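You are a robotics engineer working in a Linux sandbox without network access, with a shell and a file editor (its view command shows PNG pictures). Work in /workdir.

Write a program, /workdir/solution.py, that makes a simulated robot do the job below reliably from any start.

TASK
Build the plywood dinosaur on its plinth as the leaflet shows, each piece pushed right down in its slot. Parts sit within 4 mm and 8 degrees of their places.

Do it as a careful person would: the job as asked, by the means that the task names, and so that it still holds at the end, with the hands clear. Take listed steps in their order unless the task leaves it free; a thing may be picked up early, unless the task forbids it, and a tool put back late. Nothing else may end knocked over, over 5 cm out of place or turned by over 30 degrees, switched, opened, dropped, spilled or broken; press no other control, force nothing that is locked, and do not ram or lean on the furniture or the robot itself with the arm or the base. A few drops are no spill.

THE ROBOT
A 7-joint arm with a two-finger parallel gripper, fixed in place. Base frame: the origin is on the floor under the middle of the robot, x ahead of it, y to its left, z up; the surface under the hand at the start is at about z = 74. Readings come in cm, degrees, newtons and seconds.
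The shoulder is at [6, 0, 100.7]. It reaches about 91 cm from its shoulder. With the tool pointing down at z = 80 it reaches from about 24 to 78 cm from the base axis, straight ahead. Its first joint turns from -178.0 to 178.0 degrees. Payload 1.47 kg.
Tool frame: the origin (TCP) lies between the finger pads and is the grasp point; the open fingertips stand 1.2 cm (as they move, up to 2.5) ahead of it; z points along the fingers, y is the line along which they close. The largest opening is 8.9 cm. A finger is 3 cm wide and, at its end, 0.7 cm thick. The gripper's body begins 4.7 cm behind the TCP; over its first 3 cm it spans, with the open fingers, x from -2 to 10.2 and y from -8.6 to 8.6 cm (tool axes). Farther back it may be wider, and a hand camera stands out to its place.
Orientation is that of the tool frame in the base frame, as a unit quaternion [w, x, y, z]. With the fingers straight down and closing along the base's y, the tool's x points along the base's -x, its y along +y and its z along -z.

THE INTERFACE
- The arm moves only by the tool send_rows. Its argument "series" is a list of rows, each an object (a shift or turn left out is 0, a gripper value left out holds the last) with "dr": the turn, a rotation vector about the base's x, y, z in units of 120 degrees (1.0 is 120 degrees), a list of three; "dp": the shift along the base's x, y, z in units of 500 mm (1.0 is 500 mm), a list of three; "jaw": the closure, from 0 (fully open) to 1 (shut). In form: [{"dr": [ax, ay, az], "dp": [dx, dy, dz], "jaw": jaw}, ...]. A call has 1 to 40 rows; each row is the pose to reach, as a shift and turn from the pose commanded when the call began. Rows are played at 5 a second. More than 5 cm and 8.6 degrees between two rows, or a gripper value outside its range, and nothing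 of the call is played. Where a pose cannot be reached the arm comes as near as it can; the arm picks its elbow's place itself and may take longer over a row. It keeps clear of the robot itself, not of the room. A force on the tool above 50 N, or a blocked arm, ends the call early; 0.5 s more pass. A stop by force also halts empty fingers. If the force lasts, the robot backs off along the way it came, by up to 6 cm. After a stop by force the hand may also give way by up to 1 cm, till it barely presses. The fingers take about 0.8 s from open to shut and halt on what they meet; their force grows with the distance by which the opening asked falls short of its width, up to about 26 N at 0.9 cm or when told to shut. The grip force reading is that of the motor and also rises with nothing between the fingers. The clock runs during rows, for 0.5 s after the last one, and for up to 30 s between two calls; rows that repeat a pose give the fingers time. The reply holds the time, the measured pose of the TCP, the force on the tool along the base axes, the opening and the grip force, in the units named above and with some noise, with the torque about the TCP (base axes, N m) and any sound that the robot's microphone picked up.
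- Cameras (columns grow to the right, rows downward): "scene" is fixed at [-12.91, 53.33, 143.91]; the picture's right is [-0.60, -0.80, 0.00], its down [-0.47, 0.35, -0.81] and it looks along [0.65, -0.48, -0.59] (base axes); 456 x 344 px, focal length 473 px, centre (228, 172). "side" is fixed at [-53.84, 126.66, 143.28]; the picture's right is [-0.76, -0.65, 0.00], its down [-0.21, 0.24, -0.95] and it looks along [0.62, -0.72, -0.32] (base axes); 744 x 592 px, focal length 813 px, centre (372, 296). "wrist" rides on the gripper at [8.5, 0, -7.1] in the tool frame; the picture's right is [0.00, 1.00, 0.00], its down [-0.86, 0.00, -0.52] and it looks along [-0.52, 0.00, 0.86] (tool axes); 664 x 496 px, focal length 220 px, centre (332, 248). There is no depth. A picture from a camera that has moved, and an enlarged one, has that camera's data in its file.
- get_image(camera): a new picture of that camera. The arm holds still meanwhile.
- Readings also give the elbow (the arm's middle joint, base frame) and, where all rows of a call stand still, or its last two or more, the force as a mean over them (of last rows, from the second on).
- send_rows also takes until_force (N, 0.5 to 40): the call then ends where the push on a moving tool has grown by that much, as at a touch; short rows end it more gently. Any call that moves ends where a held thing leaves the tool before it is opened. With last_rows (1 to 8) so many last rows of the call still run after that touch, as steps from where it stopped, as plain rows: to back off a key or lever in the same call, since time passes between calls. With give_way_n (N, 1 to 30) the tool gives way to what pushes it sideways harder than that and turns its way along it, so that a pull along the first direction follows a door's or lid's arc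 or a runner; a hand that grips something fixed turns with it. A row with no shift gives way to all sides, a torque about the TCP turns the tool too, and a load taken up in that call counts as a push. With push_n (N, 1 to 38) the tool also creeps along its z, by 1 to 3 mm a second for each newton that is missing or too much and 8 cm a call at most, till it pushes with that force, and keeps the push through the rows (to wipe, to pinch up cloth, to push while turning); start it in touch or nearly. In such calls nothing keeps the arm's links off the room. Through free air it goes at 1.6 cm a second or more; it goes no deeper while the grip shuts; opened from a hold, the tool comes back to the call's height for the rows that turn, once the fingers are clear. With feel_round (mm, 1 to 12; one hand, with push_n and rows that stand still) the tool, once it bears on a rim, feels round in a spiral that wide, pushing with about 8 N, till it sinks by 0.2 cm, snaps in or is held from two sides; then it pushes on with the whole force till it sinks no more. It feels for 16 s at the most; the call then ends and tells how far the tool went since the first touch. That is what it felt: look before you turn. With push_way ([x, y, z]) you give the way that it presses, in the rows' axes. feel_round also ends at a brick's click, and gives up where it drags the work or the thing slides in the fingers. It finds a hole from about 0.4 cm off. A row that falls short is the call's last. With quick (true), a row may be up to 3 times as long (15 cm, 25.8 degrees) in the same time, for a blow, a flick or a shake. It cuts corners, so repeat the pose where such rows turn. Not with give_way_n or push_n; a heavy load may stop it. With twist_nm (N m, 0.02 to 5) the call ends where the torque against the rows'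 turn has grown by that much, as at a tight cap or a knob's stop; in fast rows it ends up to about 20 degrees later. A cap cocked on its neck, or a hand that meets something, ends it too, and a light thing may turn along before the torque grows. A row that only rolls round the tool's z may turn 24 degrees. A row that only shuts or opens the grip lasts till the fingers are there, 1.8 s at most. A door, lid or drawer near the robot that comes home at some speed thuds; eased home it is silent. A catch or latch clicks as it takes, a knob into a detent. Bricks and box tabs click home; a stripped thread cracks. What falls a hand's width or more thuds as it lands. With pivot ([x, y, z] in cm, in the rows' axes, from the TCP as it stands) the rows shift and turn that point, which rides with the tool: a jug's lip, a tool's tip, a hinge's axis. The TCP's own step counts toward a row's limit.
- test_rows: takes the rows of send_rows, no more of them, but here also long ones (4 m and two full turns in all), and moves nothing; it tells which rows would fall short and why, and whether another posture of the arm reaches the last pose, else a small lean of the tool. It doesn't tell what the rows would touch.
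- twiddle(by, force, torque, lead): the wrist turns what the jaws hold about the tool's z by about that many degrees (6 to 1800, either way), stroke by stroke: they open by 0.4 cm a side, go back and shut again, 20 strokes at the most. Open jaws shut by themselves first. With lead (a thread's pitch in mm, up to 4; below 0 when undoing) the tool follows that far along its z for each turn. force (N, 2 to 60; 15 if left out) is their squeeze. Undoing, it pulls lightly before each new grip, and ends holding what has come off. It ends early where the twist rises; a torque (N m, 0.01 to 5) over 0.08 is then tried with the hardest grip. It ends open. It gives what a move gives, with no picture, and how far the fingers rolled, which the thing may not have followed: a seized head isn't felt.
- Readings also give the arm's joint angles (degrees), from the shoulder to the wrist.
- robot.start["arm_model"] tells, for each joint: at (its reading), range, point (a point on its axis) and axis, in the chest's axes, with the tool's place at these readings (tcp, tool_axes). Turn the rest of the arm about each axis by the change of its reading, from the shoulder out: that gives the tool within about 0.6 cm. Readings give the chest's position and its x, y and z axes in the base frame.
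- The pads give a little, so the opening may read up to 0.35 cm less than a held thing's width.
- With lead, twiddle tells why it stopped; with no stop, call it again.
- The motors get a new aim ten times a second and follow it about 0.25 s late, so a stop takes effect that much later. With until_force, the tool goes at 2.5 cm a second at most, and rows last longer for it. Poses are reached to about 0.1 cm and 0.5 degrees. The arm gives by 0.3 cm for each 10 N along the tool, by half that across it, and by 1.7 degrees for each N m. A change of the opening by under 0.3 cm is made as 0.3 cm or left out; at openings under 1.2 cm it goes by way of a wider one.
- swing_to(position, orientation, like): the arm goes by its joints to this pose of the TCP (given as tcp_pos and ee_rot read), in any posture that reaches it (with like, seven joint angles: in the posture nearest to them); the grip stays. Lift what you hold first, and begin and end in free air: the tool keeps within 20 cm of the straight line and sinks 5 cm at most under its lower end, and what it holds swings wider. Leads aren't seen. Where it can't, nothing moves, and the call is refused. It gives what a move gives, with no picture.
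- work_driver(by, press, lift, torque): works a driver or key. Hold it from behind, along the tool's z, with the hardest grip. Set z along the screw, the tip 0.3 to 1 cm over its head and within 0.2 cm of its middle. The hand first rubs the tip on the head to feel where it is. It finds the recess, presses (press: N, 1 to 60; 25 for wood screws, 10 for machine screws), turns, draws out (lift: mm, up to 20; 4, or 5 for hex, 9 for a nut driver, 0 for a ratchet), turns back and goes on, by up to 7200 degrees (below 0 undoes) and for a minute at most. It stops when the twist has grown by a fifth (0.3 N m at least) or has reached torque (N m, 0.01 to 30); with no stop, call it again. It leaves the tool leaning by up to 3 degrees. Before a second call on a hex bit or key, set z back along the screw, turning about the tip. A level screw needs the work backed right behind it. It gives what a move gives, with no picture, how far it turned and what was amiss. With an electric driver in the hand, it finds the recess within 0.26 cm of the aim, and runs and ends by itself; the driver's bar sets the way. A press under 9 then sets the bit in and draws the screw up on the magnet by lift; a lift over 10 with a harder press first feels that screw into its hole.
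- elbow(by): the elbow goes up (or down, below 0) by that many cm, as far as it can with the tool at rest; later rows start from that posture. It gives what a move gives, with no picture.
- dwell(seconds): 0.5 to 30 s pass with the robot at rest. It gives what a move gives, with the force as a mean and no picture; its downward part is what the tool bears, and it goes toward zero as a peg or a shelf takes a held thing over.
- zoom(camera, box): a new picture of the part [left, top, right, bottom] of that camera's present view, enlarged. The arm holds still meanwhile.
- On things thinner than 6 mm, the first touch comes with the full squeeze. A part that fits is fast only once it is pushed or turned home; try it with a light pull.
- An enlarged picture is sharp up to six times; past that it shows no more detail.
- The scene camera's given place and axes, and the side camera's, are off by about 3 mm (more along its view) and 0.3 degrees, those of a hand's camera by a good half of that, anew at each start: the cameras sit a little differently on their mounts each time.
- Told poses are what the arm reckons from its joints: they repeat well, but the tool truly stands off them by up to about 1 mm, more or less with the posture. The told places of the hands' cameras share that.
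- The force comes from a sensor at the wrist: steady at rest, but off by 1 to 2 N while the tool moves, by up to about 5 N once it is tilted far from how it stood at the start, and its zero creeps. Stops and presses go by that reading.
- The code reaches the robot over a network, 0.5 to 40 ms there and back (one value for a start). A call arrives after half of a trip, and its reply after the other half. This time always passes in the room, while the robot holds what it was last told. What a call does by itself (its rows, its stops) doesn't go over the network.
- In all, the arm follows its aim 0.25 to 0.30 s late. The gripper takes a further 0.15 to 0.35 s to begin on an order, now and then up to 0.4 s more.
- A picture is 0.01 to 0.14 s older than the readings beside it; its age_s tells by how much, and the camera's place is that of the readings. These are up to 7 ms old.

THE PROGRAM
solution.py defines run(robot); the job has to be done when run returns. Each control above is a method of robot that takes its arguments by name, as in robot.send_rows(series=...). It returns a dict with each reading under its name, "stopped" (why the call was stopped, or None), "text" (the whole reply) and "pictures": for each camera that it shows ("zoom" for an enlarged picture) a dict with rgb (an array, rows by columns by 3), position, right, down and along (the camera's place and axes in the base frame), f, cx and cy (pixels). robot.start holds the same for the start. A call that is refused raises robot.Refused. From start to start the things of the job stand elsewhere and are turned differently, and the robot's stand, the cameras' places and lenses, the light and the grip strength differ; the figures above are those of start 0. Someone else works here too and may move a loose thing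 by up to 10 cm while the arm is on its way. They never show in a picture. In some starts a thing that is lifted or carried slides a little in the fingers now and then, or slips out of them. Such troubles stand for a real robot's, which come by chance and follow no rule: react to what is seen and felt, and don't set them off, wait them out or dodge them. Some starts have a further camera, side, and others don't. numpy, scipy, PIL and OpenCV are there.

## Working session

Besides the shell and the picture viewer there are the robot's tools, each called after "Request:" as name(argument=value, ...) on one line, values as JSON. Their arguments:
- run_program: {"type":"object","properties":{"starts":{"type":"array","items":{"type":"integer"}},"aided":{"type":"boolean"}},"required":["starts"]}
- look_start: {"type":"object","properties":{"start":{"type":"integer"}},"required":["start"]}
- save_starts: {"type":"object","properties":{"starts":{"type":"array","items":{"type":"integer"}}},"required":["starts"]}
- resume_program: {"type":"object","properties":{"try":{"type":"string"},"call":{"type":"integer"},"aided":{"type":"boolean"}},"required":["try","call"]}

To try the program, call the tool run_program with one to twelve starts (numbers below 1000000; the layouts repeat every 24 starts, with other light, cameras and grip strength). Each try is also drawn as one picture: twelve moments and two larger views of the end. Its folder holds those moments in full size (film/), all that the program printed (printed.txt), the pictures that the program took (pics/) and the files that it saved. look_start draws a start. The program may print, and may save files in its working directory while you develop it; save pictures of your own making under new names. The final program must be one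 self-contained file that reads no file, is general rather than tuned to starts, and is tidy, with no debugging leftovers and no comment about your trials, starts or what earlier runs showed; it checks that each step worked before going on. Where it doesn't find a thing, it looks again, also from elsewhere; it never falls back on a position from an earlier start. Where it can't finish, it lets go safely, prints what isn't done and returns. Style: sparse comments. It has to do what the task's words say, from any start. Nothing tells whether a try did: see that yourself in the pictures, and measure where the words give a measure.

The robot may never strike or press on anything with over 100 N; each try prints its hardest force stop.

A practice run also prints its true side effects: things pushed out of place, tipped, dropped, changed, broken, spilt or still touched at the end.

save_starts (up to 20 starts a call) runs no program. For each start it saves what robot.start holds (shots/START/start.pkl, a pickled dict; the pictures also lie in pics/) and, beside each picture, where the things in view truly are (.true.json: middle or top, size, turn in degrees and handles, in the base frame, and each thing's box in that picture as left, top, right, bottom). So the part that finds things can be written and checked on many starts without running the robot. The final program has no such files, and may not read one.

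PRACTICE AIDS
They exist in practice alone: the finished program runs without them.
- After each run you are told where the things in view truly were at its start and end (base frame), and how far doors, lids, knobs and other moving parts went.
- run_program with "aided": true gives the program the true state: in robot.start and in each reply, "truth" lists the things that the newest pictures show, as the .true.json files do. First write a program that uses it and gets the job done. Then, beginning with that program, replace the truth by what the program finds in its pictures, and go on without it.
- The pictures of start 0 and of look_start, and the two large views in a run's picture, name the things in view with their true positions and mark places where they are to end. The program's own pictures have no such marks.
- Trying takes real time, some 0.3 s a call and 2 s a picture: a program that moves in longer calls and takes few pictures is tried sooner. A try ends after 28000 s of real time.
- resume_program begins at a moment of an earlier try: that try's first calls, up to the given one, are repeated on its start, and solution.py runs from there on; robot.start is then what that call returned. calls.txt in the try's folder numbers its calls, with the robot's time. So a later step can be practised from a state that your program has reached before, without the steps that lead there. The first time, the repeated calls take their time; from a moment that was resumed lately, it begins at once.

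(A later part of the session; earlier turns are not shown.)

```bash
cd /workdir && cat src/f_arm.py src/g_eyes.py src/h_grasp.py src/i_job.py
```

```text
# ---------------------------------------------------------------- the arm

DOWN = pose(turn=(180, 0, 0))
ARM_LENGTH, WRIST_BACK, WRIST_ASIDE = 64.9, 24.7, 7.6
SWEEP_RADIUS = 60


class Trouble(Exception):
    pass


class Blocked(Trouble):
    pass


class Slip(Exception):
    pass


def hand_pose(place, yaw, lean=(0, 0, 0)):
    """Fingers down and the camera's side toward yaw, then leant by a turn about level axes."""
    return at(*place, yaw) @ pose(turn=lean) @ DOWN


def closure(width):
    return float(np.clip(1 - width / 8.9, 0, 1))


class Arm:
    def __init__(self, robot):
        self.robot = robot
        start = robot.start
        self.shoulder = np.array(start['chest position']) + start['arm_model']['point'][0]
        self.hand = Body('hand')
        self.note(start)
        self.aim = self.pose.copy()

    @property
    def pose(self):
        return self.hand.local

    def note(self, reply):
        w, x, y, z = reply['ee_rot']
        self.hand.local = pose(reply['tcp_pos'], Rotation.from_quat([x, y, z, w]).as_rotvec(degrees=True))
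        self.width, self.joints, self.elbow = reply['gripper_width'], reply['joint angles'], reply['elbow']
        self.force, self.stopped, self.text = np.array(reply['wrist_force']), reply['stopped'], reply['text']

    def screens(self):
        joints = [self.shoulder - 30 * UP, self.shoulder, np.array(self.elbow),
                  apply(self.pose, [0, 0, -WRIST_BACK])]
        links = []
        for a, b in zip(joints, joints[1:]):
            d = b - a
            T = at(*a, heading(d)) @ pose(turn=(0, -np.degrees(np.arcsin(unit(d)[2])), 0))
            far = np.linalg.norm(d) + 5
            links.append((Shape([(-5, -6), (far, -6), (far, 6), (-5, 6)], 12), T))
        return hand_screens(self.pose, self.width) + links

    def slack(self, T):
        """How much more the arm could stretch with the tool at T."""
        v = T[..., :3, 3] - WRIST_BACK * T[..., :3, 2] - self.shoulder
        axial = np.sum(v * T[..., :3, 2], -1)
        across = np.sqrt(np.maximum(np.sum(v * v, -1) - axial ** 2, 0))
        return ARM_LENGTH - np.hypot(axial, across - WRIST_ASIDE)

    def strain(self, poses, rise):
        """A cost for each pose, infinite where the arm can't take it or can't rise from it."""
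        out = unit((poses[:, :3, 3] - self.shoulder) * [1, 1, 0])
        y, z = poses[:, :3, 1], poses[:, :3, 2]
        roll = np.abs(np.degrees(np.arctan2(np.sum(y * out, 1), np.cross(y, out)[:, 2])))
        tilt = np.degrees(np.arccos(np.clip(-z[:, 2], -1, 1)))
        slack = np.minimum(self.slack(poses), self.slack(at(z=rise) @ poses))
        wrist = np.linalg.norm((poses[:, :3, 3] - WRIST_BACK * z - self.shoulder)[:, :2], axis=1)
        possible = (roll + tilt / 2 < 160) & (slack > 0.7) & (wrist > 19)
        return np.where(possible, roll / 600 + 0.25 * np.maximum(2.5 - slack, 0), np.inf)

    def polar(self, T):
        """Radius, bearing and height from the shoulder, the hand's roll from outward, and its lean."""
        axis = np.cross(-UP, T[:3, 2])
        lean = unit(axis) * np.degrees(np.arctan2(np.linalg.norm(axis), -T[2, 2]))
        yaw = heading((pose(turn=-lean) @ T)[:3, 0])
        v = T[:3, 3] - self.shoulder
        return np.r_[np.hypot(*v[:2]), heading(v), T[2, 3], wrap(yaw - heading(v)), apply(at(yaw=-yaw), lean)]

    def from_polar(self, p):
        place = apply(at(*self.shoulder[:2], 0, p[1]), [p[0], 0, p[2]])
        return hand_pose(place, p[1] + p[3], p[4:])

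    def play(self, poses, width=None, **options):
        """Runs through poses; tells whether it came to the last one."""
        for i in range(0, len(poses), 40):
            part = poses[i:i + 40]
            rows = [{'dp': ((T - self.aim)[:3, 3] / 50).tolist(),
                     'dr': (turn_of(T @ inv(self.aim)) / 120).tolist()} for T in part]
            if width is not None:
                rows[0]['jaw'] = closure(width)
            self.note(self.robot.send_rows(series=rows, **options))
            debug('play', len(rows), options, width, 'off', (self.pose - part[-1])[:3, 3], 'F', self.force, 'w', self.width, self.stopped, text=self.text)
            if self.stopped or 'out of reach' in self.text:
                self.settle()
                if 'left the tool' in (self.stopped or ''):
                    raise Slip
                return False
            self.aim = part[-1].copy()
        return True

    def settle(self):
        """Reckons the next rows from where the hand is read to be, which takes out its standing error."""
        self.aim = self.pose.copy()

    @staticmethod
    def between(A, B, step=4.0):
        shift, turn = (B - A)[:3, 3], turn_of(B @ inv(A))
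        n = int(max(1, np.ceil(np.linalg.norm(shift) / step), np.ceil(np.linalg.norm(turn) / 8)))
        out = [pose(A[:3, 3] + shift * k / n, turn * k / n) for k in range(1, n + 1)]
        for T in out:
            T[:3, :3] = T[:3, :3] @ A[:3, :3]
        return out

    def line(self, goal, step=4.0, rest=0, width=None, **options):
        return self.play(self.between(self.aim, goal, step) + [goal] * rest, width, **options)

    def grip(self, width):
        self.play([self.aim], width)

    def strayed(self):
        return max(abs(self.joints[2]), abs(wrap(self.joints[0] - self.polar(self.pose)[1]))) > 70

    def unwind(self, height):
        """Rises and takes the plain posture, elbow up, so that no joint runs into its end."""
        radius, bearing, z, roll = self.polar(self.aim)[:4]
        goal = self.from_polar([np.clip(radius, 40, 52), bearing, max(z, height + 5), np.clip(roll, -150, 150), 0, 0, 0])
        self.play(self.route(goal, height + 5))
        x, y, z, w = Rotation.from_matrix(goal[:3, :3]).as_quat()
        like = [bearing, 10, 0, 105, 0, 75, -self.polar(goal)[3]]
        debug('UNWIND', self.joints)
        try:
            self.note(self.robot.swing_to(position=goal[:3, 3].tolist(), orientation=[w, x, y, z], like=like))
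        except self.robot.Refused as refusal:
            debug('REFUSED', refusal)
            pass
        debug('UNWOUND', self.joints, text=self.text)
        self.settle()

    def route(self, goal, height, radius=None):
        """Poses that lead up to height and round the shoulder to above the goal."""
        a, b = self.polar(self.aim), self.polar(goal)
        a[3] = wrap(a[3] + self.joints[6]) - self.joints[6]
        b[1] = a[1] + wrap(b[1] - a[1])
        corners = [p.copy() for p in (a, a, a, b, b)]
        for p in corners[1:]:
            p[2] = max(p[2], height)
        for p in corners[2:4]:
            p[0] = radius or min(p[0], max(SWEEP_RADIUS, min(a[0], b[0])))
        path = [self.aim]
        for p, q in zip(corners, corners[1:]):
            d = np.abs(q - p)
            far = np.linalg.norm([d[0], np.radians(d[1]) * max(p[0], q[0]), d[2]])
            turn = np.linalg.norm([q[1] + q[3] - p[1] - p[3], *d[4:]])
            n = int(np.ceil(max(far / 3.8, turn / 7.8) - 1e-3))
            for k in range(1, n + 1):
                s = p + (q - p) * k / n
                while self.slack(self.from_polar(s)) < 0.5:
                    s[0] -= 0.3
                path += self.between(path[-1], self.from_polar(s), 4.8)
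        return path[1:] + path[-1:]

    def travel(self, goal, height, width=None, radius=None, touch=4.0):
        """Over everything and gently down to goal; tells whether it came down freely."""
        if width and self.strayed():
            self.unwind(height)
        if not self.play(self.route(goal, height, radius), width):
            if not self.stopped:
                self.unwind(height)
            if self.stopped or not self.play(self.route(goal, height, radius), width):
                raise Trouble('the arm was held up on its way (%s)' % (self.stopped or 'out of reach'))
        self.settle()
        return (self.aim - goal)[2, 3] < 0.2 or self.line(goal, 1.0, rest=1, until_force=touch)
class Eyes:
    def __init__(self, robot, arm):
        self.robot, self.arm = robot, arm
        self.first = robot.start['pictures']
        self.mounts = {name: Body(name) for name in self.first}
        self.fixed = [name for name in self.first if name != 'wrist']
        self.wrist = inv(arm.pose) @ View(self.first['wrist'], None).told

    def view(self, camera, picture):
        view = View(picture, self.mounts[camera], self.arm.screens())
        if camera == 'wrist':
            self.wrist = inv(self.arm.pose) @ view.told
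        return view

    def picture(self, camera):
        return self.view(camera, self.robot.get_image(camera=camera)['pictures'][camera])

    def expected(self, camera):
        view = View(self.first[camera], self.mounts[camera], self.arm.screens())
        if camera == 'wrist':
            view.told = self.arm.pose @ self.wrist
        return view

    def zoom(self, camera, points):
        view = self.expected(camera)
        pixels = np.clip(view.project(points)[0], 0, view.size)
        low, high = pixels.min(0), pixels.max(0)
        size = view.size * np.clip(np.max((high - low) / view.size), 1 / 6, 1)
        corner = np.clip((low + high - size) / 2, 0, view.size - size)
        box = [int(round(v)) for v in (*corner, *(corner + size))]
        return self.view(camera, self.robot.zoom(camera=camera, box=box)['pictures']['zoom'])

    def best_fixed(self, bodies, others):
        """The fixed camera that shows most of these bodies, if any does."""
        def worth(camera):
            view = self.expected(camera)
            points = np.vstack([apply(b.world, b.shape.edge_points(0.5)[:, :3]) for b in bodies])
            seen = view.inside(view.project(points)[0]) & view.clear(points, [o for o in others if o not in bodies])
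            return seen.mean() * view.scale(points.mean(0))
        camera = max(self.fixed, key=worth)
        return camera if worth(camera) > 0.5 else None

    def close_up(self, points, bodies, others):
        cameras = ['wrist', self.best_fixed(bodies, others)]
        return [self.zoom(camera, points) for camera in cameras if camera]


# ---------------------------------------------------------------- choosing a grasp

TIP = 2.5


class Relief:
    """The heights of some bodies round a place, as seen from above."""
    CELL, SIZE = 0.25, 560

    def __init__(self, bodies, centre, floor):
        self.corner = centre[:2] - self.CELL * self.SIZE / 2
        self.fine = np.full((self.SIZE, self.SIZE), floor, np.float32)
        for body in bodies:
            p, T = body.shape.face_points(0.17), body.world
            p = apply(T, p[p[:, 3:] @ T[2, :3] > 0.05, :3])
            np.maximum.at(self.fine, self.cells(p), p[:, 2].astype(np.float32))
        self.near, self.coarse = [cv2.dilate(self.fine, np.ones((n, n), np.uint8)) for n in (5, 7)]

    def cells(self, points):
        return tuple(np.clip((points[..., i] - self.corner[i]) / self.CELL, 0, self.SIZE - 1).astype(int)
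                     for i in (0, 1))

    def under(self, poses, points, heights):
        """For each pose, whether all the points that it carries stand above the heights."""
        p = np.float32(points) @ np.float32(poses[:, :3, :3].transpose(0, 2, 1)) + np.float32(poses[:, None, :3, 3])
        return np.all(p[..., 2] > heights[self.cells(p)], 1)

    def clears(self, poses, points, lowest):
        """For each pose, whether the points, none taken as lower than lowest, keep well off the heights."""
        p = points @ poses[:, :3, :3].transpose(0, 2, 1) + poses[:, None, :3, 3]
        return np.all(np.maximum(p[..., 2], lowest) > self.near[self.cells(p)], 1)

    def admits(self, poses, width, tip=TIP, hollow=False):
        """At which of these poses the hand can come straight down; hollow leaves out what is between the fingers."""
        w = width / 2
        fingers = skin([(-1.75, 1.75, w + 0.85, tip - 2.8, tip + 0.25), (-0.9, 0.9, w + 1.5, tip - 1, tip - 0.6)], 0.4)
        palm = skin([(-1.3, 1.3, w + 2.4, -4, tip - 3.2), (-2.2, 2.2, max(6.2, w + 4.3), -7.5, -4.1),
                     (2.2, 10.2, 4.6, -7.5, -4.1), (-6.5, 10.2, 6.5, -16, -7.5), (-6.5, 6.5, 6.5, -30, -16)], 1.6)
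        free = self.under(poses, fingers[np.abs(fingers[:, 1]) >= hollow * (w - 0.2)], self.fine)
        free[free] = self.under(poses[free], palm, self.coarse)
        return free


def skin(boxes, step):
    """Points on the ends and the x sides of boxes: x from, x to, half of y, z from, z to."""
    def spaced(a, b):
        return np.linspace(a, b, int(np.ceil((b - a) / step)) + 1)
    points = []
    for x0, x1, y, z0, z1 in boxes:
        points += itertools.product(spaced(x0, x1), spaced(-y, y), [z1])
        points += itertools.product([x0, x1], spaced(-y, y), spaced(z0, z1)[:-1:2])
    return np.array(points)


def grasps(shape, push_x):
    """Hand poses in a piece's own frame and their costs; upright, deep and over push_x is cheap."""
    if 'grasps' not in shape.cache:
        face = shape.face_points(0.2)
        face = face[face[:, 4] > 0.5, :3]
        top = face[np.abs(face[:, 0] - push_x) < 1.6, 2].max()
        found = []
        for tilt, side, x, z in itertools.product(range(-72, 73, 9), (0, 180), push_x + np.arange(-3.5, 3.6, 0.5),
                                                  top - np.arange(0.4, 3.9, 0.2)):
            G = pose((x, 0, z), (0, tilt, 0)) @ at(yaw=side) @ DOWN @ at(z=-TIP)
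            p = apply(inv(G), face)
            held = (np.abs(p[:, 0]) < 1.6) & (p[:, 2] < TIP)
            area = 0.04 * held.sum()
            if area > 1.8 and p[held, 2].min() > TIP - 3.3 and p[:, 2].min() > -4 and G[2, 0] > -0.5:
                lever = abs(face[held, 0].mean() - push_x)
                found.append((abs(tilt) / 12 + 0.7 * lever + 12 / area, G))
        found.sort(key=lambda g: g[0])
        shape.cache['grasps'] = tuple(np.array(part) for part in zip(*found))
    return shape.cache['grasps']


def strips(shape):
    """Finger-wide strips over a piece, all ways round. Each gives a frame with z along the strip, and in
    that frame the piece's face points, their centre, and the points and normals of the rim within the strip."""
    face = shape.face_points(0.2)
    face = face[face[:, 4] > 0.5, :3] * [1, 0, 1]
    rim = shape.edge_points(0.09)
    rim = rim[rim[:, 10] > 0.5]
    for tilt, aside in itertools.product(range(-180, 180, 10), np.arange(-9, 9.1, 0.5)):
        S = pose(face.mean(0), (0, tilt, 0)) @ DOWN @ at(aside)
        p, r = apply(inv(S), face), apply(inv(S), rim[:, :3])
        inside = np.abs(r[:, 0]) < 1.6
        if np.any(np.abs(p[:, 0]) < 0.6):
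            yield S, p, r[inside], rim[inside, 6:9] @ S[:3, :3]


class Pinch:
    """A grasp by the faces, from any side. The pad meets the rim at near, the piece ends at far (along the tool)."""

    def __init__(self, G, near, centre, far, cost, contact):
        self.G, self.near, self.centre, self.far, self.cost, self.contact = G, near, centre, far, cost, contact

    def cost_at(self, seat):
        tilt = np.degrees(np.arccos(np.clip(-self.G[2, 2], -1, 1)))
        return tilt / 12 + 0.7 * abs(self.contact[0] - seat.push_x) if tilt < 62 else np.inf


def pinches(shape):
    if 'pinches' not in shape.cache:
        found = []
        for (S, p, rim, _), deep in itertools.product(strips(shape), (1.35, 2.3)):
            end = rim[:, 2].min() + deep
            held = p[(np.abs(p[:, 0]) < 1.6) & (p[:, 2] < end)]
            area, centre = 0.04 * len(held), p.mean(0)
            if area > 1.0 and p[:, 2].min() > end - TIP - 4:
                cost = 4 / area + 0.5 * abs(centre[0]) + 0.5 * abs(held[:, 0].mean())
                found += [Pinch(S @ at(z=end - TIP, yaw=side), TIP - deep, centre[2] - end + TIP,
                                p[:, 2].max() - end + TIP, cost, apply(S, held.mean(0))) for side in (0, 180)]
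        shape.cache['pinches'] = found
    return shape.cache['pinches']


def clasps(shape):
    """Grasps by the rim, from over the face at +y and from over the other: cost, width and the hand's pose."""
    if 'clasps' not in shape.cache:
        found = []
        for S, p, rim, normals in strips(shape):
            z = np.sort(np.r_[p[np.abs(p[:, 0]) < 1.9, 2], rim[:, 2]])
            cuts = np.flatnonzero(np.diff(z) > 2.2)
            for low, high in itertools.product(z[np.r_[0, cuts + 1]], z[np.r_[cuts, -1]]):
                within = (rim[:, 2] >= low) & (rim[:, 2] <= high)
                if not 1 < high - low < 8.15 or not within.any():
                    continue
                ends = rim[within, 2].min(), rim[within, 2].max()
                touch = [within & (np.abs(rim[:, 2] - e) < 0.06) for e in ends]
                a, b = [rim[t, 0] for t in touch]
                skew = np.arctan2(max(0, a.min() - b.max(), b.min() - a.max()), ends[1] - ends[0])
                slant = max(np.arcsin(np.abs(normals[t, 0]).min()) * (np.abs(rim[t, 0]).max() > 1.5) for t in touch)
                lever = np.linalg.norm(p.mean(0) - [(a.mean() + b.mean()) / 2, 0, sum(ends) / 2])
                if max(skew, slant) < np.radians(25) and ends[1] - ends[0] > 1:
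                    cost = np.degrees(skew + slant) / 8 + lever / 2 + 1 / (0.4 + max(np.ptp(a), np.ptp(b))) + max(high - low - 7, 0)
                    reach = finger_tip(ends[1] - ends[0]) - shape.thick / 2
                    found.append((cost, ends[1] - ends[0],
                                  [S @ pose((0, 0, sum(ends) / 2), (turn, 0, 0)) @ at(z=-reach) for turn in (-90, 90)]))
        shape.cache['clasps'] = tuple(np.array(part) for part in zip(*found))
    return shape.cache['clasps']


# ---------------------------------------------------------------- the leaflet

FOOT = 0.8
STEPS = [('wide leg', 'narrow leg', 'fern'), ('backbone',), ('head',), ('small rib', 'large rib'),
         ('yellow plate', 'orange plate'), ('tail spikes',)]


class Seat:
    """A piece's place on its base, how far it slides in, and where along it a push is borne."""

    def __init__(self, kind, base, local, depth, push_x=0.0):
        self.kind, self.base, self.local, self.depth, self.push_x = kind, base, local, depth, push_x
        self.piece = None
        self.step = next((i for i, kinds in enumerate(STEPS) if kind in kinds), None)
        self.turns = (0,) if kind in ('backbone', 'head') else (0, 180)
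        # A firm push on the neck or the tail would tip the backbone out of its legs.
        self.delicate = kind in ('head', 'tail spikes')
        self.touch = 1.0 if self.delicate else 3.0
        self.play = (0, 0, 0, 1, 0.3, 0.3) if kind == 'backbone' else (0, 0, 0, 2.5, 2.5, 2.5)

    @property
    def world(self):
        return self.base.piece.world @ self.local

    def miss(self):
        """How far the piece is off its place, and by how much it is turned."""
        D, middle = inv(self.world) @ self.piece.world, self.piece.shape.middle
        return np.linalg.norm(apply(D, middle) - middle), np.linalg.norm(turn_of(D))

    def sits(self):
        far, turn = self.miss()
        return far < 0.27 and turn < (1.2 if self.kind == 'backbone' else 5.5)


def footing(base):
    seat = Seat(base.name, None, None, 0)
    seat.piece = base
    return seat


def leaflet(plinth):
    ground = footing(plinth)
    seats = [Seat('wide leg', ground, at(5, 0, FOOT, 90), 2 - FOOT),
             Seat('narrow leg', ground, at(-10, 0, FOOT, 90), 2 - FOOT),
             Seat('fern', ground, at(11.8, -4.2, FOOT), 2 - FOOT)]
    bone = Seat('backbone', ground, at(-2.5, 0, FOOT + 5), 3.1, 1.0)
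    ribs = [Seat(kind, bone, at(x, 0, z, 90), 3.2) for kind, x, z in (
        ('small rib', -5, 1.5), ('large rib', 0, 1.8), ('large rib', 5, 2.2), ('small rib', 10, 2.6))]
    plates = [Seat(kind, rib, at(x, 0, z, 90), 2.3) for rib in ribs for x in (-1.8, 1.8)
              for kind, z in [('yellow plate', 4.7) if rib.kind == 'small rib' else ('orange plate', 6.1)]]
    spikes = [Seat('tail spikes', bone, at(x, 0, z, 90), 2.1) for x, z in ((17, 4.0), (21.2, 3.8))]
    return seats + [bone, Seat('head', bone, at(-15, 0, 3.3), 1.3, -0.2)] + ribs + plates + spikes
```

```bash
cd /workdir && cat src/j_scene.py src/k_plan.py src/ka_rescue.py
```

```text
# ---------------------------------------------------------------- what is where

TABLE_BELOW_SHOULDER = 26.7

# Spreads of a pose: x, y, z, and the turns about them.
ON_TABLE = (0.4, 0.4, 0.08, 0.08, 0.08, 1.5)
IN_SLOT = (0.08, 0.04, 0.04, 0.8, 0.5, 0.5)
IN_HAND = (0.3, 0.05, 0.3, 0.3, 3.0, 0.3)
WOBBLE = (0.06, 0.06, 0.06, 0.04, 0.04, 0.04)


class Scene:
    """The model of the kit, kept up with the cameras."""

    def __init__(self, robot):
        self.arm = Arm(robot)
        self.eyes = Eyes(robot, self.arm)
        self.table = Body('table', local=at(z=self.arm.shoulder[2] - TABLE_BELOW_SHOULDER))
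        self.hold = Body('hold', parent=self.arm.hand)
        self.bodies = []
        self.seats = []
        self.origins = {}
        self.rng = np.random.default_rng(0)

    @property
    def floor(self):
        return self.table.local[2, 3]

    @property
    def yard(self):
        """The sides of the convex patch that the robot and the kit's bases span."""
        corners = [apply(b.world, b.shape.corners)[:, :2] for b in self.bases()]
        return ConvexHull(np.vstack(corners + [self.arm.shoulder[:2]])).equations

    def bases(self):
        return [b for b in self.bodies if b.shape.colour in ('blue', 'rack')]

    def family(self, root):
        return [b for b in self.bodies if root in b.chain()]

    def root(self, body):
        return body.chain()[-2]

    def group(self, name):
        root = Body(name, SHAPES[name], self.table)
        return [root] + [Body(kind, SHAPES[kind], root, at(x, y, z)) for kind, x, y, z in STOCK.get(name, [])]

    def level(self, root):
        """The root's pose, set flat on the table."""
        return at(*root.local[:2, 3], 0, heading(root.local[:3, 0]))

    def around(self, body, margin):
        corners = apply(body.world, body.shape.corners)
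        return np.vstack([corners + d for d in margin * np.vstack([np.eye(3), -np.eye(3)])])

    def locate(self, views, group, centre, span):
        """Looks for a group all over the pictures and leaves it where it fits best."""
        root = group[0]
        others = [b for b in self.bodies if b not in group]
        small = np.ptp(root.shape.corners[:, 0]) < 12
        before, root.local = root.local, np.eye(4)
        found = []
        for T in sightings(views, root, group, others, centre, span, 0.6 if small else 1.0):
            root.put(self.table, T)
            search(views, group, others + group, root, (1.2, 1.2, 0, 0, 0, 15) if small else (2.6, 1.8, 0, 0, 0, 5))
            refine(views, group, others + group, {root: (1, 1, 0, 0, 0, 4)}, (6, 3))
            fits = match(views, group, others + group), colour_match(views, group, others + group)
            debug('  candidate', root.name, root.world[:2, 3], heading(root.world[:3, 0]), np.array(fits))
            found.append((fits[0] + fits[1], fits, root.local))
        _, fits, T = max(found, key=lambda f: f[0], default=(0, (0, 0), None))
        good = fits[0] > 0.35 and fits[1] > 0.4
        root.local = T if good else before
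        if good:
            self.origins[root] = root.middle
        return good

    def lookout(self, bearing, roll, radius=48, lean=0, frame=None):
        height = max(self.floor + 29, self.cruise())
        width = None if self.family(self.hold) else 2.6
        self.arm.travel(self.arm.from_polar([radius, bearing, height, roll, 0, -lean, 0]), height, width)
        return self.eyes.picture('wrist') if frame is None else self.eyes.zoom('wrist', frame)

    def cruise(self, goal=None):
        """The height above which the hand and its load, turned as now or as at the goal, are clear of everything."""
        tops = [apply(b.world, b.shape.corners)[:, 2].max() for b in self.bodies if self.hold not in b.chain()]
        hand = self.arm.pose
        points = [[[10, 0, -4], [0, 7, -4], [0, -7, -4], [0, 0, 4]]]
        points += [apply(inv(hand) @ b.world, b.shape.corners) for b in self.family(self.hold)]
        hang = max(-np.min(np.vstack(points) @ T[2, :3]) for T in (hand, hand if goal is None else goal))
        return max(tops, default=self.floor) + 3 + max(hang, 4)

    def survey(self):
        arm, eyes = self.arm, self.eyes
        views = [eyes.view(camera, picture) for camera, picture in eyes.first.items()]
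        ahead = np.array([apply(at(*arm.shoulder[:2], self.floor, a), [r, 0, 0])
                          for r in range(30, 72, 2) for a in range(-30, 91, 2)])
        for view in views:
            view.mount.white = table_tint([view], ahead)
        plinth = self.group('plinth')
        seen = self.locate(views, plinth, arm.shoulder + [25, 15, 0], 70)
        bearing = heading(plinth[0].middle - arm.shoulder) if seen else 30
        views += [self.lookout(bearing + 32, 90), self.lookout(bearing, 0, 48, 45), self.lookout(bearing - 32, -90)]
        for name in ('plinth', 'rib rack', 'plate rack', 'backbone rack', 'head'):
            group = self.group(name)
            if not self.locate(views, group, arm.shoulder + [25, 15, 0], 75):
                raise Trouble('the %s was not found' % name)
            self.bodies += group
        self.calibrate(views)
        self.seats = leaflet(self.bodies[0])

    def calibrate(self, views):
        free = {b: (1, 1, 0, 0, 0, 3) for b in self.bodies if b.parent is self.table}
        free.update({v.slack: WOBBLE for v in views if v.mount.name == 'wrist'})
        free.update({m: (0.2,) * 6 if name == 'wrist' else (0.4,) * 3 + (0.3,) * 3
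                     for name, m in self.eyes.mounts.items()})
        free[self.table] = (0, 0, 0.5, 0, 0, 0)
        refine(views, self.bodies, self.bodies, free, (8, 5, 3, 2, 2))
        debug('calibrated table %.2f' % self.floor, list(self.eyes.mounts))
        debug('match', [round(match([v], self.bodies, self.bodies), 2) for v in views], show=(views, self.bodies))

    def fit_either(self, views, node, near, far, spreads):
        """Fits node within the near spans, or within the far ones where that matches clearly better."""
        group, start, fits = self.family(node), node.local, []
        for spans, blur in ((near, 2.5), (far, 4.0)):
            node.local = start
            search(views, group, self.bodies, node, spans, blur)
            refine(views, group, self.bodies, {node: spreads}, (3 * blur, 4, 2))
            fits.append((match(views, group, self.bodies) - 0.1 * len(fits), node.local))
            if fits[0][0] > 0.75:
                break
        debug('  either', [round(f[0], 2) for f in fits])
        node.local = max(fits, key=lambda f: f[0])[1]

    def fit(self, views, root):
        """Fits a group, its pieces one by one, and what the hand holds."""
        group, held = self.family(root), self.family(self.hold)
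        debug(dump=(self, views, root))
        free = {**{b: IN_SLOT for b in group}, root: ON_TABLE}
        free.update({v.slack: WOBBLE for v in views if v.mount.name != 'wrist'})
        prior = {**{b: b.rest for b in group}, root: self.level(root)}
        if held:
            free[self.hold] = IN_HAND
            self.fit_either(views, self.hold, (0.5, 0, 0.5, 0, 5, 0), (1.5, 0, 1.8, 0, 14, 0), IN_HAND)
        search(views, group, self.bodies, root, (0.3, 0.3, 0, 0, 0, 1), 2.5)
        refine(views, group + held, self.bodies, free, (8, 4, 2), prior)

    def relocate(self, root):
        """Looks from above for a group that is no longer where it was."""
        arm = self.arm
        group = self.family(root)
        radius, bearing = arm.polar(at(*root.middle) @ DOWN)[:2]
        views = []
        for roll in (60, -60, 0):
            views.append(self.lookout(bearing + roll / 8, roll, np.clip(radius, 40, 55)))
            views += [self.eyes.picture(camera) for camera in self.eyes.fixed[:1] if roll == 60]
            if self.locate(views, group, root.middle, 16 if roll else 40):
                debug('RELOCATED', root.name, show=(views, self.bodies))
                return
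        raise Trouble('the %s was not found again' % root.name)

    def set_loose(self, piece, T):
        """Enters a piece that lies or stands anyhow; one that is nearly flat on a level is laid quite flat."""
        T = T @ at(*piece.shape.middle)
        flat = pose(turn=np.degrees(np.cross(T[:3, 1] * np.sign(T[2, 1]), UP)))[:3, :3] @ T[:3, :3]
        for level in (0, 1.8, 2.0):
            z = self.floor + level + piece.shape.thick / 2
            if abs(T[2, 1]) > 0.9975 and abs(T[2, 3] - z) < 0.1 + 0.15 * (level == 0):
                T[:3, :3], T[2, 3] = flat, z
        piece.parent = Body('loose', None, self.table, inv(self.table.world) @ T)
        piece.local = piece.rest = at(*-piece.shape.middle)

    def look_round(self, place, turn, frame=None):
        """Pictures of a place from three sides and from the fixed cameras."""
        arm, eyes = self.arm, self.eyes
        radius, bearing = arm.polar(at(*place) @ DOWN)[:2]
        bearings = [heading(b.middle - arm.shoulder) for b in self.bases()]
        views = []
        for side in (1, 0, -1) if arm.polar(arm.pose)[3] > 0 else (-1, 0, 1):
            toward = np.clip(bearing + 8 * side, min(bearings) - 3, max(bearings) + 3)
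            views.append(self.lookout(toward, 80 * side + turn, np.clip(radius - 6 * abs(side), 34, 58), frame=frame))
            if len(views) == 1:
                views += [eyes.picture(c) if frame is None else eyes.zoom(c, frame) for c in eyes.fixed]
        return views

    def find(self, piece, place, close=False):
        """Looks for a piece that has got away near a place: widely, then closely, and from other sides each time."""
        self.bodies.remove(piece)
        piece.parent = self.table
        size = np.linalg.norm(piece.shape.high - piece.shape.low)
        for span, turn in [(0, 0)] * close + [(26, 0), (26, 35), (50, -35), (50, 0)]:
            near, guesses = place, []
            if span:
                views = self.look_round(place, turn)
                debug(dump=(self, views, piece, place))
                share, T = Hunt(views, piece.shape, self.bodies, place, self.floor).best(span)
                debug('  hunted %.2f' % share, apply(T, piece.shape.middle), T[:3, 1], show=(views, self.bodies + [Body('', piece.shape, None, T)]))
                near, guesses = apply(T, piece.shape.middle), [T]
            views = self.look_round(near, turn, near + (size / 2 + 4) * np.vstack([np.eye(3), -np.eye(3)]))
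            debug(dump=(self, views, piece, near))
            share, T = Hunt(views, piece.shape, self.bodies, near, self.floor).best(size / 4 + 4, guesses)
            debug('  FOUND %.2f' % share, apply(T, piece.shape.middle), T[:3, 1], show=(views, self.bodies + [Body('', piece.shape, None, T)]))
            if share > 0.47:
                self.set_loose(piece, T)
                self.bodies.append(piece)
                return
        raise Trouble('the %s has fallen and was not found' % piece.name)

    def spot(self, piece):
        """Fits a loose piece from close by; tells whether it is still there."""
        views = self.eyes.close_up(self.around(piece, 2), [piece], self.bodies)
        flat = abs(piece.world[2, 1]) > 0.9999
        spreads = (0.3, 0.04, 0.3, 0.2, 3, 0.2) if flat else (0.2, 0.2, 0.2, 1.5, 1.5, 1.5)
        before = piece.parent.local
        self.fit_either(views, piece.parent, (0.3, 0.2 * (not flat), 0.3, 0, 4, 0), (1.2, 0, 1.2, 0, 15, 0), spreads)
        debug('  spot', offset(before, piece.parent.local), scores(self, views, piece, piece), show=(views, self.bodies))
        return match(views, [piece], self.bodies) > 0.4


# ---------------------------------------------------------------- thinking ahead

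LEEWAY = 4.2
AWKWARD = 6.0


def opening(piece):
    return piece.shape.thick + 2.0


class Planner(Scene):
    def relief(self, without):
        return Relief([b for b in self.bodies if not set(without) & set(b.chain())], self.bodies[0].middle, self.floor)

    def strain(self, poses, rise, inward=False):
        """The arm's strain; infinite, too, where the wrist would leave the kit's space, which is known to be free."""
        shoulder, z = self.arm.shoulder[:2], poses[:, :2, 2]
        wrist = poses[:, :2, 3] - WRIST_BACK * z
        free = np.all(wrist @ self.yard[:, :2].T + self.yard[:, 2] < 5, 1)
        near = np.linalg.norm(wrist - shoulder, axis=1) < np.linalg.norm(self.bodies[0].middle[:2] - shoulder) + 9
        free &= (np.sum(z * unit(poses[:, :2, 3] - shoulder), 1) > -0.17) | (near & inward)
        return np.where(free, self.arm.strain(poses, rise), np.inf)

    def plan(self, piece, goals, push_x=0.0, moving=None):
        """The cheapest grasp that suits the piece's place and one of the goals: cost, grasp, goal's number."""
        costs, poses = grasps(piece.shape, push_x)
        costs = costs + self.strain(piece.world @ poses, 9.5) / 2
        totals = np.array([costs + self.strain(T @ poses, 7) for T in goals])
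        here = Relief([b for b in self.bodies if b is not piece], piece.middle, self.floor)
        there = self.relief([moving or piece])

        def test(k, i):
            free = here.admits(piece.world @ poses[i], opening(piece))
            free[free] = there.admits(np.array(goals)[k[free]] @ poses[i[free]], piece.shape.thick + 1.2)
            return free

        best = cheapest(totals, test)
        return (totals[best], poses[best[1]], best[0]) if best else (np.inf, None, 0)

    def overhung(self, piece):
        """Whether something stands in the way of lifting the piece straight up."""
        relief = self.relief([self.root(piece)])
        return not relief.clears(piece.world[None], piece.shape.face_points(0.4)[:, :3], self.floor + 2.3)[0]

    def spares(self, seat):
        return [b for b in self.bodies if b.name == seat.kind and all(s.piece is not b for s in self.seats)]

    def choose(self, seat):
        """The piece that is easiest to bring to a seat: cost, piece, grasp and the turn at the seat."""
        options = []
        for piece in [seat.piece] if seat.piece else self.spares(seat):
            goals = [seat.world @ at(yaw=turn) for turn in seat.turns]
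            cost, G, k = (np.inf, None, 0) if piece.loose or self.overhung(piece) else self.plan(piece, goals, seat.push_x)
            options.append((cost, piece, G, seat.turns[k]))
        return min(options, key=lambda o: o[0])

    def rehearse(self, rack):
        """Builds the rest in thought; gives the cost of the most awkward grasp at this rack."""
        saved = [(b, b.parent, b.local) for b in self.bodies]
        empty = [seat for seat in self.seats if seat.piece is None]
        worst = 0.0
        for seat in empty:
            piece = self.spares(seat)[0]
            if self.root(piece) is rack:
                cost, piece = self.choose(seat)[:2]
                worst = max(worst, min(cost, 20))
            seat.piece, piece.parent, piece.local = piece, seat.base.piece, seat.local
        for seat in empty:
            seat.piece = None
        for body, parent, local in saved:
            body.parent, body.local = parent, local
        return worst

    def free_to_slide(self, roots, shift):
        points = np.vstack([apply(b.world, b.shape.face_points(0.5)[:, :3]) for r in roots for b in self.family(r)])
        steps = np.array([at(*shift * k) for k in (0.5, 1)])
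        return self.relief(roots).clears(steps, points, self.floor + 0.1).all()

    def best_shift(self, rack):
        """What to slide and by how much, within the rack's leeway, so that all its pieces can be had."""
        best = (self.rehearse(rack) - 0.7, [], None)
        debug('rehearsed', rack.name, '%.1f' % (best[0] + 0.7))
        if best[0] < AWKWARD - 0.7:
            return best[1:]
        head = [b for b in self.bodies if b.name == 'head' and b.parent is self.table]
        inward = heading(self.arm.shoulder - rack.middle)
        aside = rack.middle - self.bodies[0].middle
        before = rack.local
        for far, angle in itertools.product((LEEWAY, 0.7 * LEEWAY), sorted(range(-100, 101, 20), key=abs)):
            shift = (self.origins[rack] - rack.middle + apply(at(yaw=inward + angle), [far, 0, 0])) * [1, 1, 0]
            roots = [rack] if self.free_to_slide([rack], shift) else head + [rack]
            if best[0] < 4.5 or (abs(angle) > 50 and shift @ aside < 0) or not self.free_to_slide(roots, shift):
                continue
            rack.local = moved(before, shift)
            cost = self.rehearse(rack) + 0.5 * (len(roots) - 1)
            rack.local = before
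            if cost < best[0]:
                best = (cost, roots, shift)
        debug('best shift', '%.1f' % best[0], [r.name for r in best[1]], best[2])
        return best[1:]

    def handle(self, root, shift):
        """The piece and grasp by which a group is best slid."""
        options = []
        for piece in self.family(root)[1:] or [root]:
            cost, G, _ = self.plan(piece, [moved(piece.world, shift)], moving=root)
            lever = abs(np.cross(piece.middle - root.middle, unit(shift))[2])
            options.append((cost + 0.3 * lever + 20 * self.overhung(piece), piece, G))
        return min(options, key=lambda o: o[0])[1:]


# ---------------------------------------------------------------- plans for a piece that has fallen

def about(point, turn):
    return pose(point, turn) @ pose(-np.array(point))


class Scoop:
    """A pinch for which the lower finger first slips under the piece's edge and tips it up by an angle.
    All poses are the hand's, in the frame that it would have if it simply gripped the piece where it lies."""

    def __init__(self, pinch, angle, side, thick):
        self.pinch, self.angle = pinch, angle
        deep, a = TIP - pinch.near, np.radians(angle)
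        self.width = thick / np.cos(a) + deep * np.tan(a) + (0.9 if angle else 1.6)
        drop = 0.9 * (self.width - thick) / 2 if angle else 0
        turn = (side * angle, 0, 0)
        self.under = about((0, -side * thick / 2, pinch.near), turn) @ at(y=side * drop)
        self.ready = at(z=-deep * np.cos(a) - 0.6) @ self.under
        self.raised = about((0, -side * thick / 2, pinch.far), turn)


class Rescuer(Planner):
    def seatable(self, piece, seat):
        """For each pinch, the cost of seating the piece with it, and the turn at the seat."""
        options = pinches(piece.shape)
        poses = np.array([p.G for p in options])
        costs = np.array([p.cost_at(seat) for p in options]) + [
            self.strain(seat.world @ at(yaw=turn) @ poses, 7) for turn in seat.turns]
        there = self.relief([piece])
        for cost, turn in zip(costs, seat.turns):
            i = np.flatnonzero(np.isfinite(cost))
            cost[i[~there.admits(seat.world @ at(yaw=turn) @ poses[i] @ at(z=0.3), piece.shape.thick + 1.2)]] = np.inf
        return costs.min(0), np.array(seat.turns)[costs.argmin(0)]

    def scoopable(self, relief, scoop, frames):
        """The strain of a scoop at each of the frames, infinite where the hand has no room."""
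        stages = [frames @ S for S in (scoop.under, scoop.ready, scoop.raised)]
        strain = self.strain(stages[0], 12, True) + np.where(stages[0][:, 2, 2] < -0.55, 0, np.inf)
        for poses in stages:
            i = np.flatnonzero(np.isfinite(strain))
            strain[i[~relief.admits(poses[i], scoop.width, TIP - 0.15, True)]] = np.inf
        return strain

    def best_scoop(self, piece, costs):
        """The best way to get the piece between the pads from where it lies: cost, scoop, the pinch's number."""
        options, relief = pinches(piece.shape), self.relief([piece])
        frames = piece.world @ np.array([p.G for p in options])
        slope = np.degrees(np.arcsin(np.abs(frames[:, 2, 1]).clip(0, 1)))
        angles = np.array([0, 15, 25, 35, 45, 52])[:, None]
        steep = -frames[:, 2, 2] * np.cos(np.radians(angles)) + np.abs(frames[:, 2, 1]) * np.sin(np.radians(angles))
        totals = costs + [p.cost for p in options] + angles / 30 + 3 * (1 - steep)
        totals[(steep < 0.55) | ((angles > 0) & (slope < 40))] = np.inf
        for k, i in zip(*np.unravel_index(np.argsort(totals, axis=None)[:1500], totals.shape)):
            scoop = Scoop(options[i], angles[k, 0], np.sign(frames[i, 2, 1]), piece.shape.thick)
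            if np.isfinite(totals[k, i]) and np.isfinite(self.scoopable(relief, scoop, frames[i:i + 1])[0]):
                return totals[k, i], scoop, i
        return np.inf, None, 0

    def berths(self, piece, pinch, side, relief):
        """Places where the piece can lie on a base with the pinch's edge sticking out, ready to be scooped:
        cost, base and the piece's pose. side tells which finger is the upper one."""
        shape, found = piece.shape, []
        jut = min(pinch.centre - pinch.near - 0.6, 3.4)
        lying = pose((0, 0, shape.thick / 2), (0, 90, 0)) @ at(z=-jut - pinch.near, yaw=side * 90)
        points = apply(inv(pinch.G), shape.face_points(0.3)[:, :3] * [1, 0, 1])
        for base, quarter in itertools.product(self.bases() if jut > 1.15 else [], range(4)):
            depth, length = base.shape.high[:2][::(-1) ** quarter]
            edge = base.world @ at(z=base.shape.high[2], yaw=90 * quarter) @ at(-depth)
            along = np.arange(-(length // 1) + 1, length // 1)
            frames = np.array([edge @ at(y=y) @ lying for y in along])
            strain = self.scoopable(relief, Scoop(pinch, 45, side, shape.thick), frames)
            for y, F, cost in zip(along, frames, strain):
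                p = apply(at(y=y) @ lying, points)
                borne = p[(p[:, 0] > 0) & (p[:, 0] < 2 * depth) & (np.abs(p[:, 1]) < length), :2]
                if np.isfinite(cost) and len(borne) > 9 and relief.clears(F[None], points, self.floor)[0]:
                    hull = cv2.convexHull(np.float32(borne))
                    margin = cv2.pointPolygonTest(hull, tuple(p.mean(0)[:2]), True)
                    if margin > 0.3 and borne[:, 0].max() > p[:, 0].max() - 0.7:
                        lean = F[:3, 2] @ unit((F[:3, 3] - self.arm.shoulder) * [1, 1, 0])
                        found.append((cost - 0.5 * lean + 0.3 / margin + 0.03 * abs(y), base, F @ inv(pinch.G)))
        return found

    def best_clasp(self, piece, costs, whim):
        """The best way to carry a lying piece by its rim to a berth: cost, width, grasp, base, the piece's pose."""
        relief, options = self.relief([piece]), pinches(piece.shape)
        up = np.sign(piece.world[2, 1])
        clasp_costs, widths, poses = clasps(piece.shape)
        poses = poses[:, int(up < 0)]
        hands = piece.world @ poses
        clasp_costs = clasp_costs + whim * self.rng.random(len(poses)) + self.strain(hands, 12, True) + np.where(hands[:, 2, 2] < -0.6, 0, np.inf)

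        def room(hand, width):
            return relief.admits(np.array([hand, hand @ at(z=-2.5)]), min(width + 1.4, 8.9), finger_tip(width) - 0.5, True).all()

        usable = [i for i in np.argsort(clasp_costs) if np.isfinite(clasp_costs[i]) and room(hands[i], widths[i])]
        costs = costs + [p.cost for p in options]
        berths = []
        for k in np.argsort(costs)[:24 * bool(usable)]:
            if np.isfinite(costs[k]) and options[k].near > 1:
                side = up * np.sign(options[k].G[1, 1])
                berths += [(costs[k] + c, base, T) for c, base, T in self.berths(piece, options[k], side, relief)]
        if not berths:
            return None
        berths = sorted(berths, key=lambda b: b[0])[:150]
        totals = np.array([cost + clasp_costs[usable] + self.strain(T @ poses[usable], 10) for cost, _, T in berths])
        for k, j in zip(*np.unravel_index(np.argsort(totals, axis=None)[:2500], totals.shape)):
            i, (_, base, T) = usable[j], berths[k]
            if np.isfinite(totals[k, j]) and room(T @ poses[i], widths[i]):
                return totals[k, j], widths[i], poses[i], base, T
```

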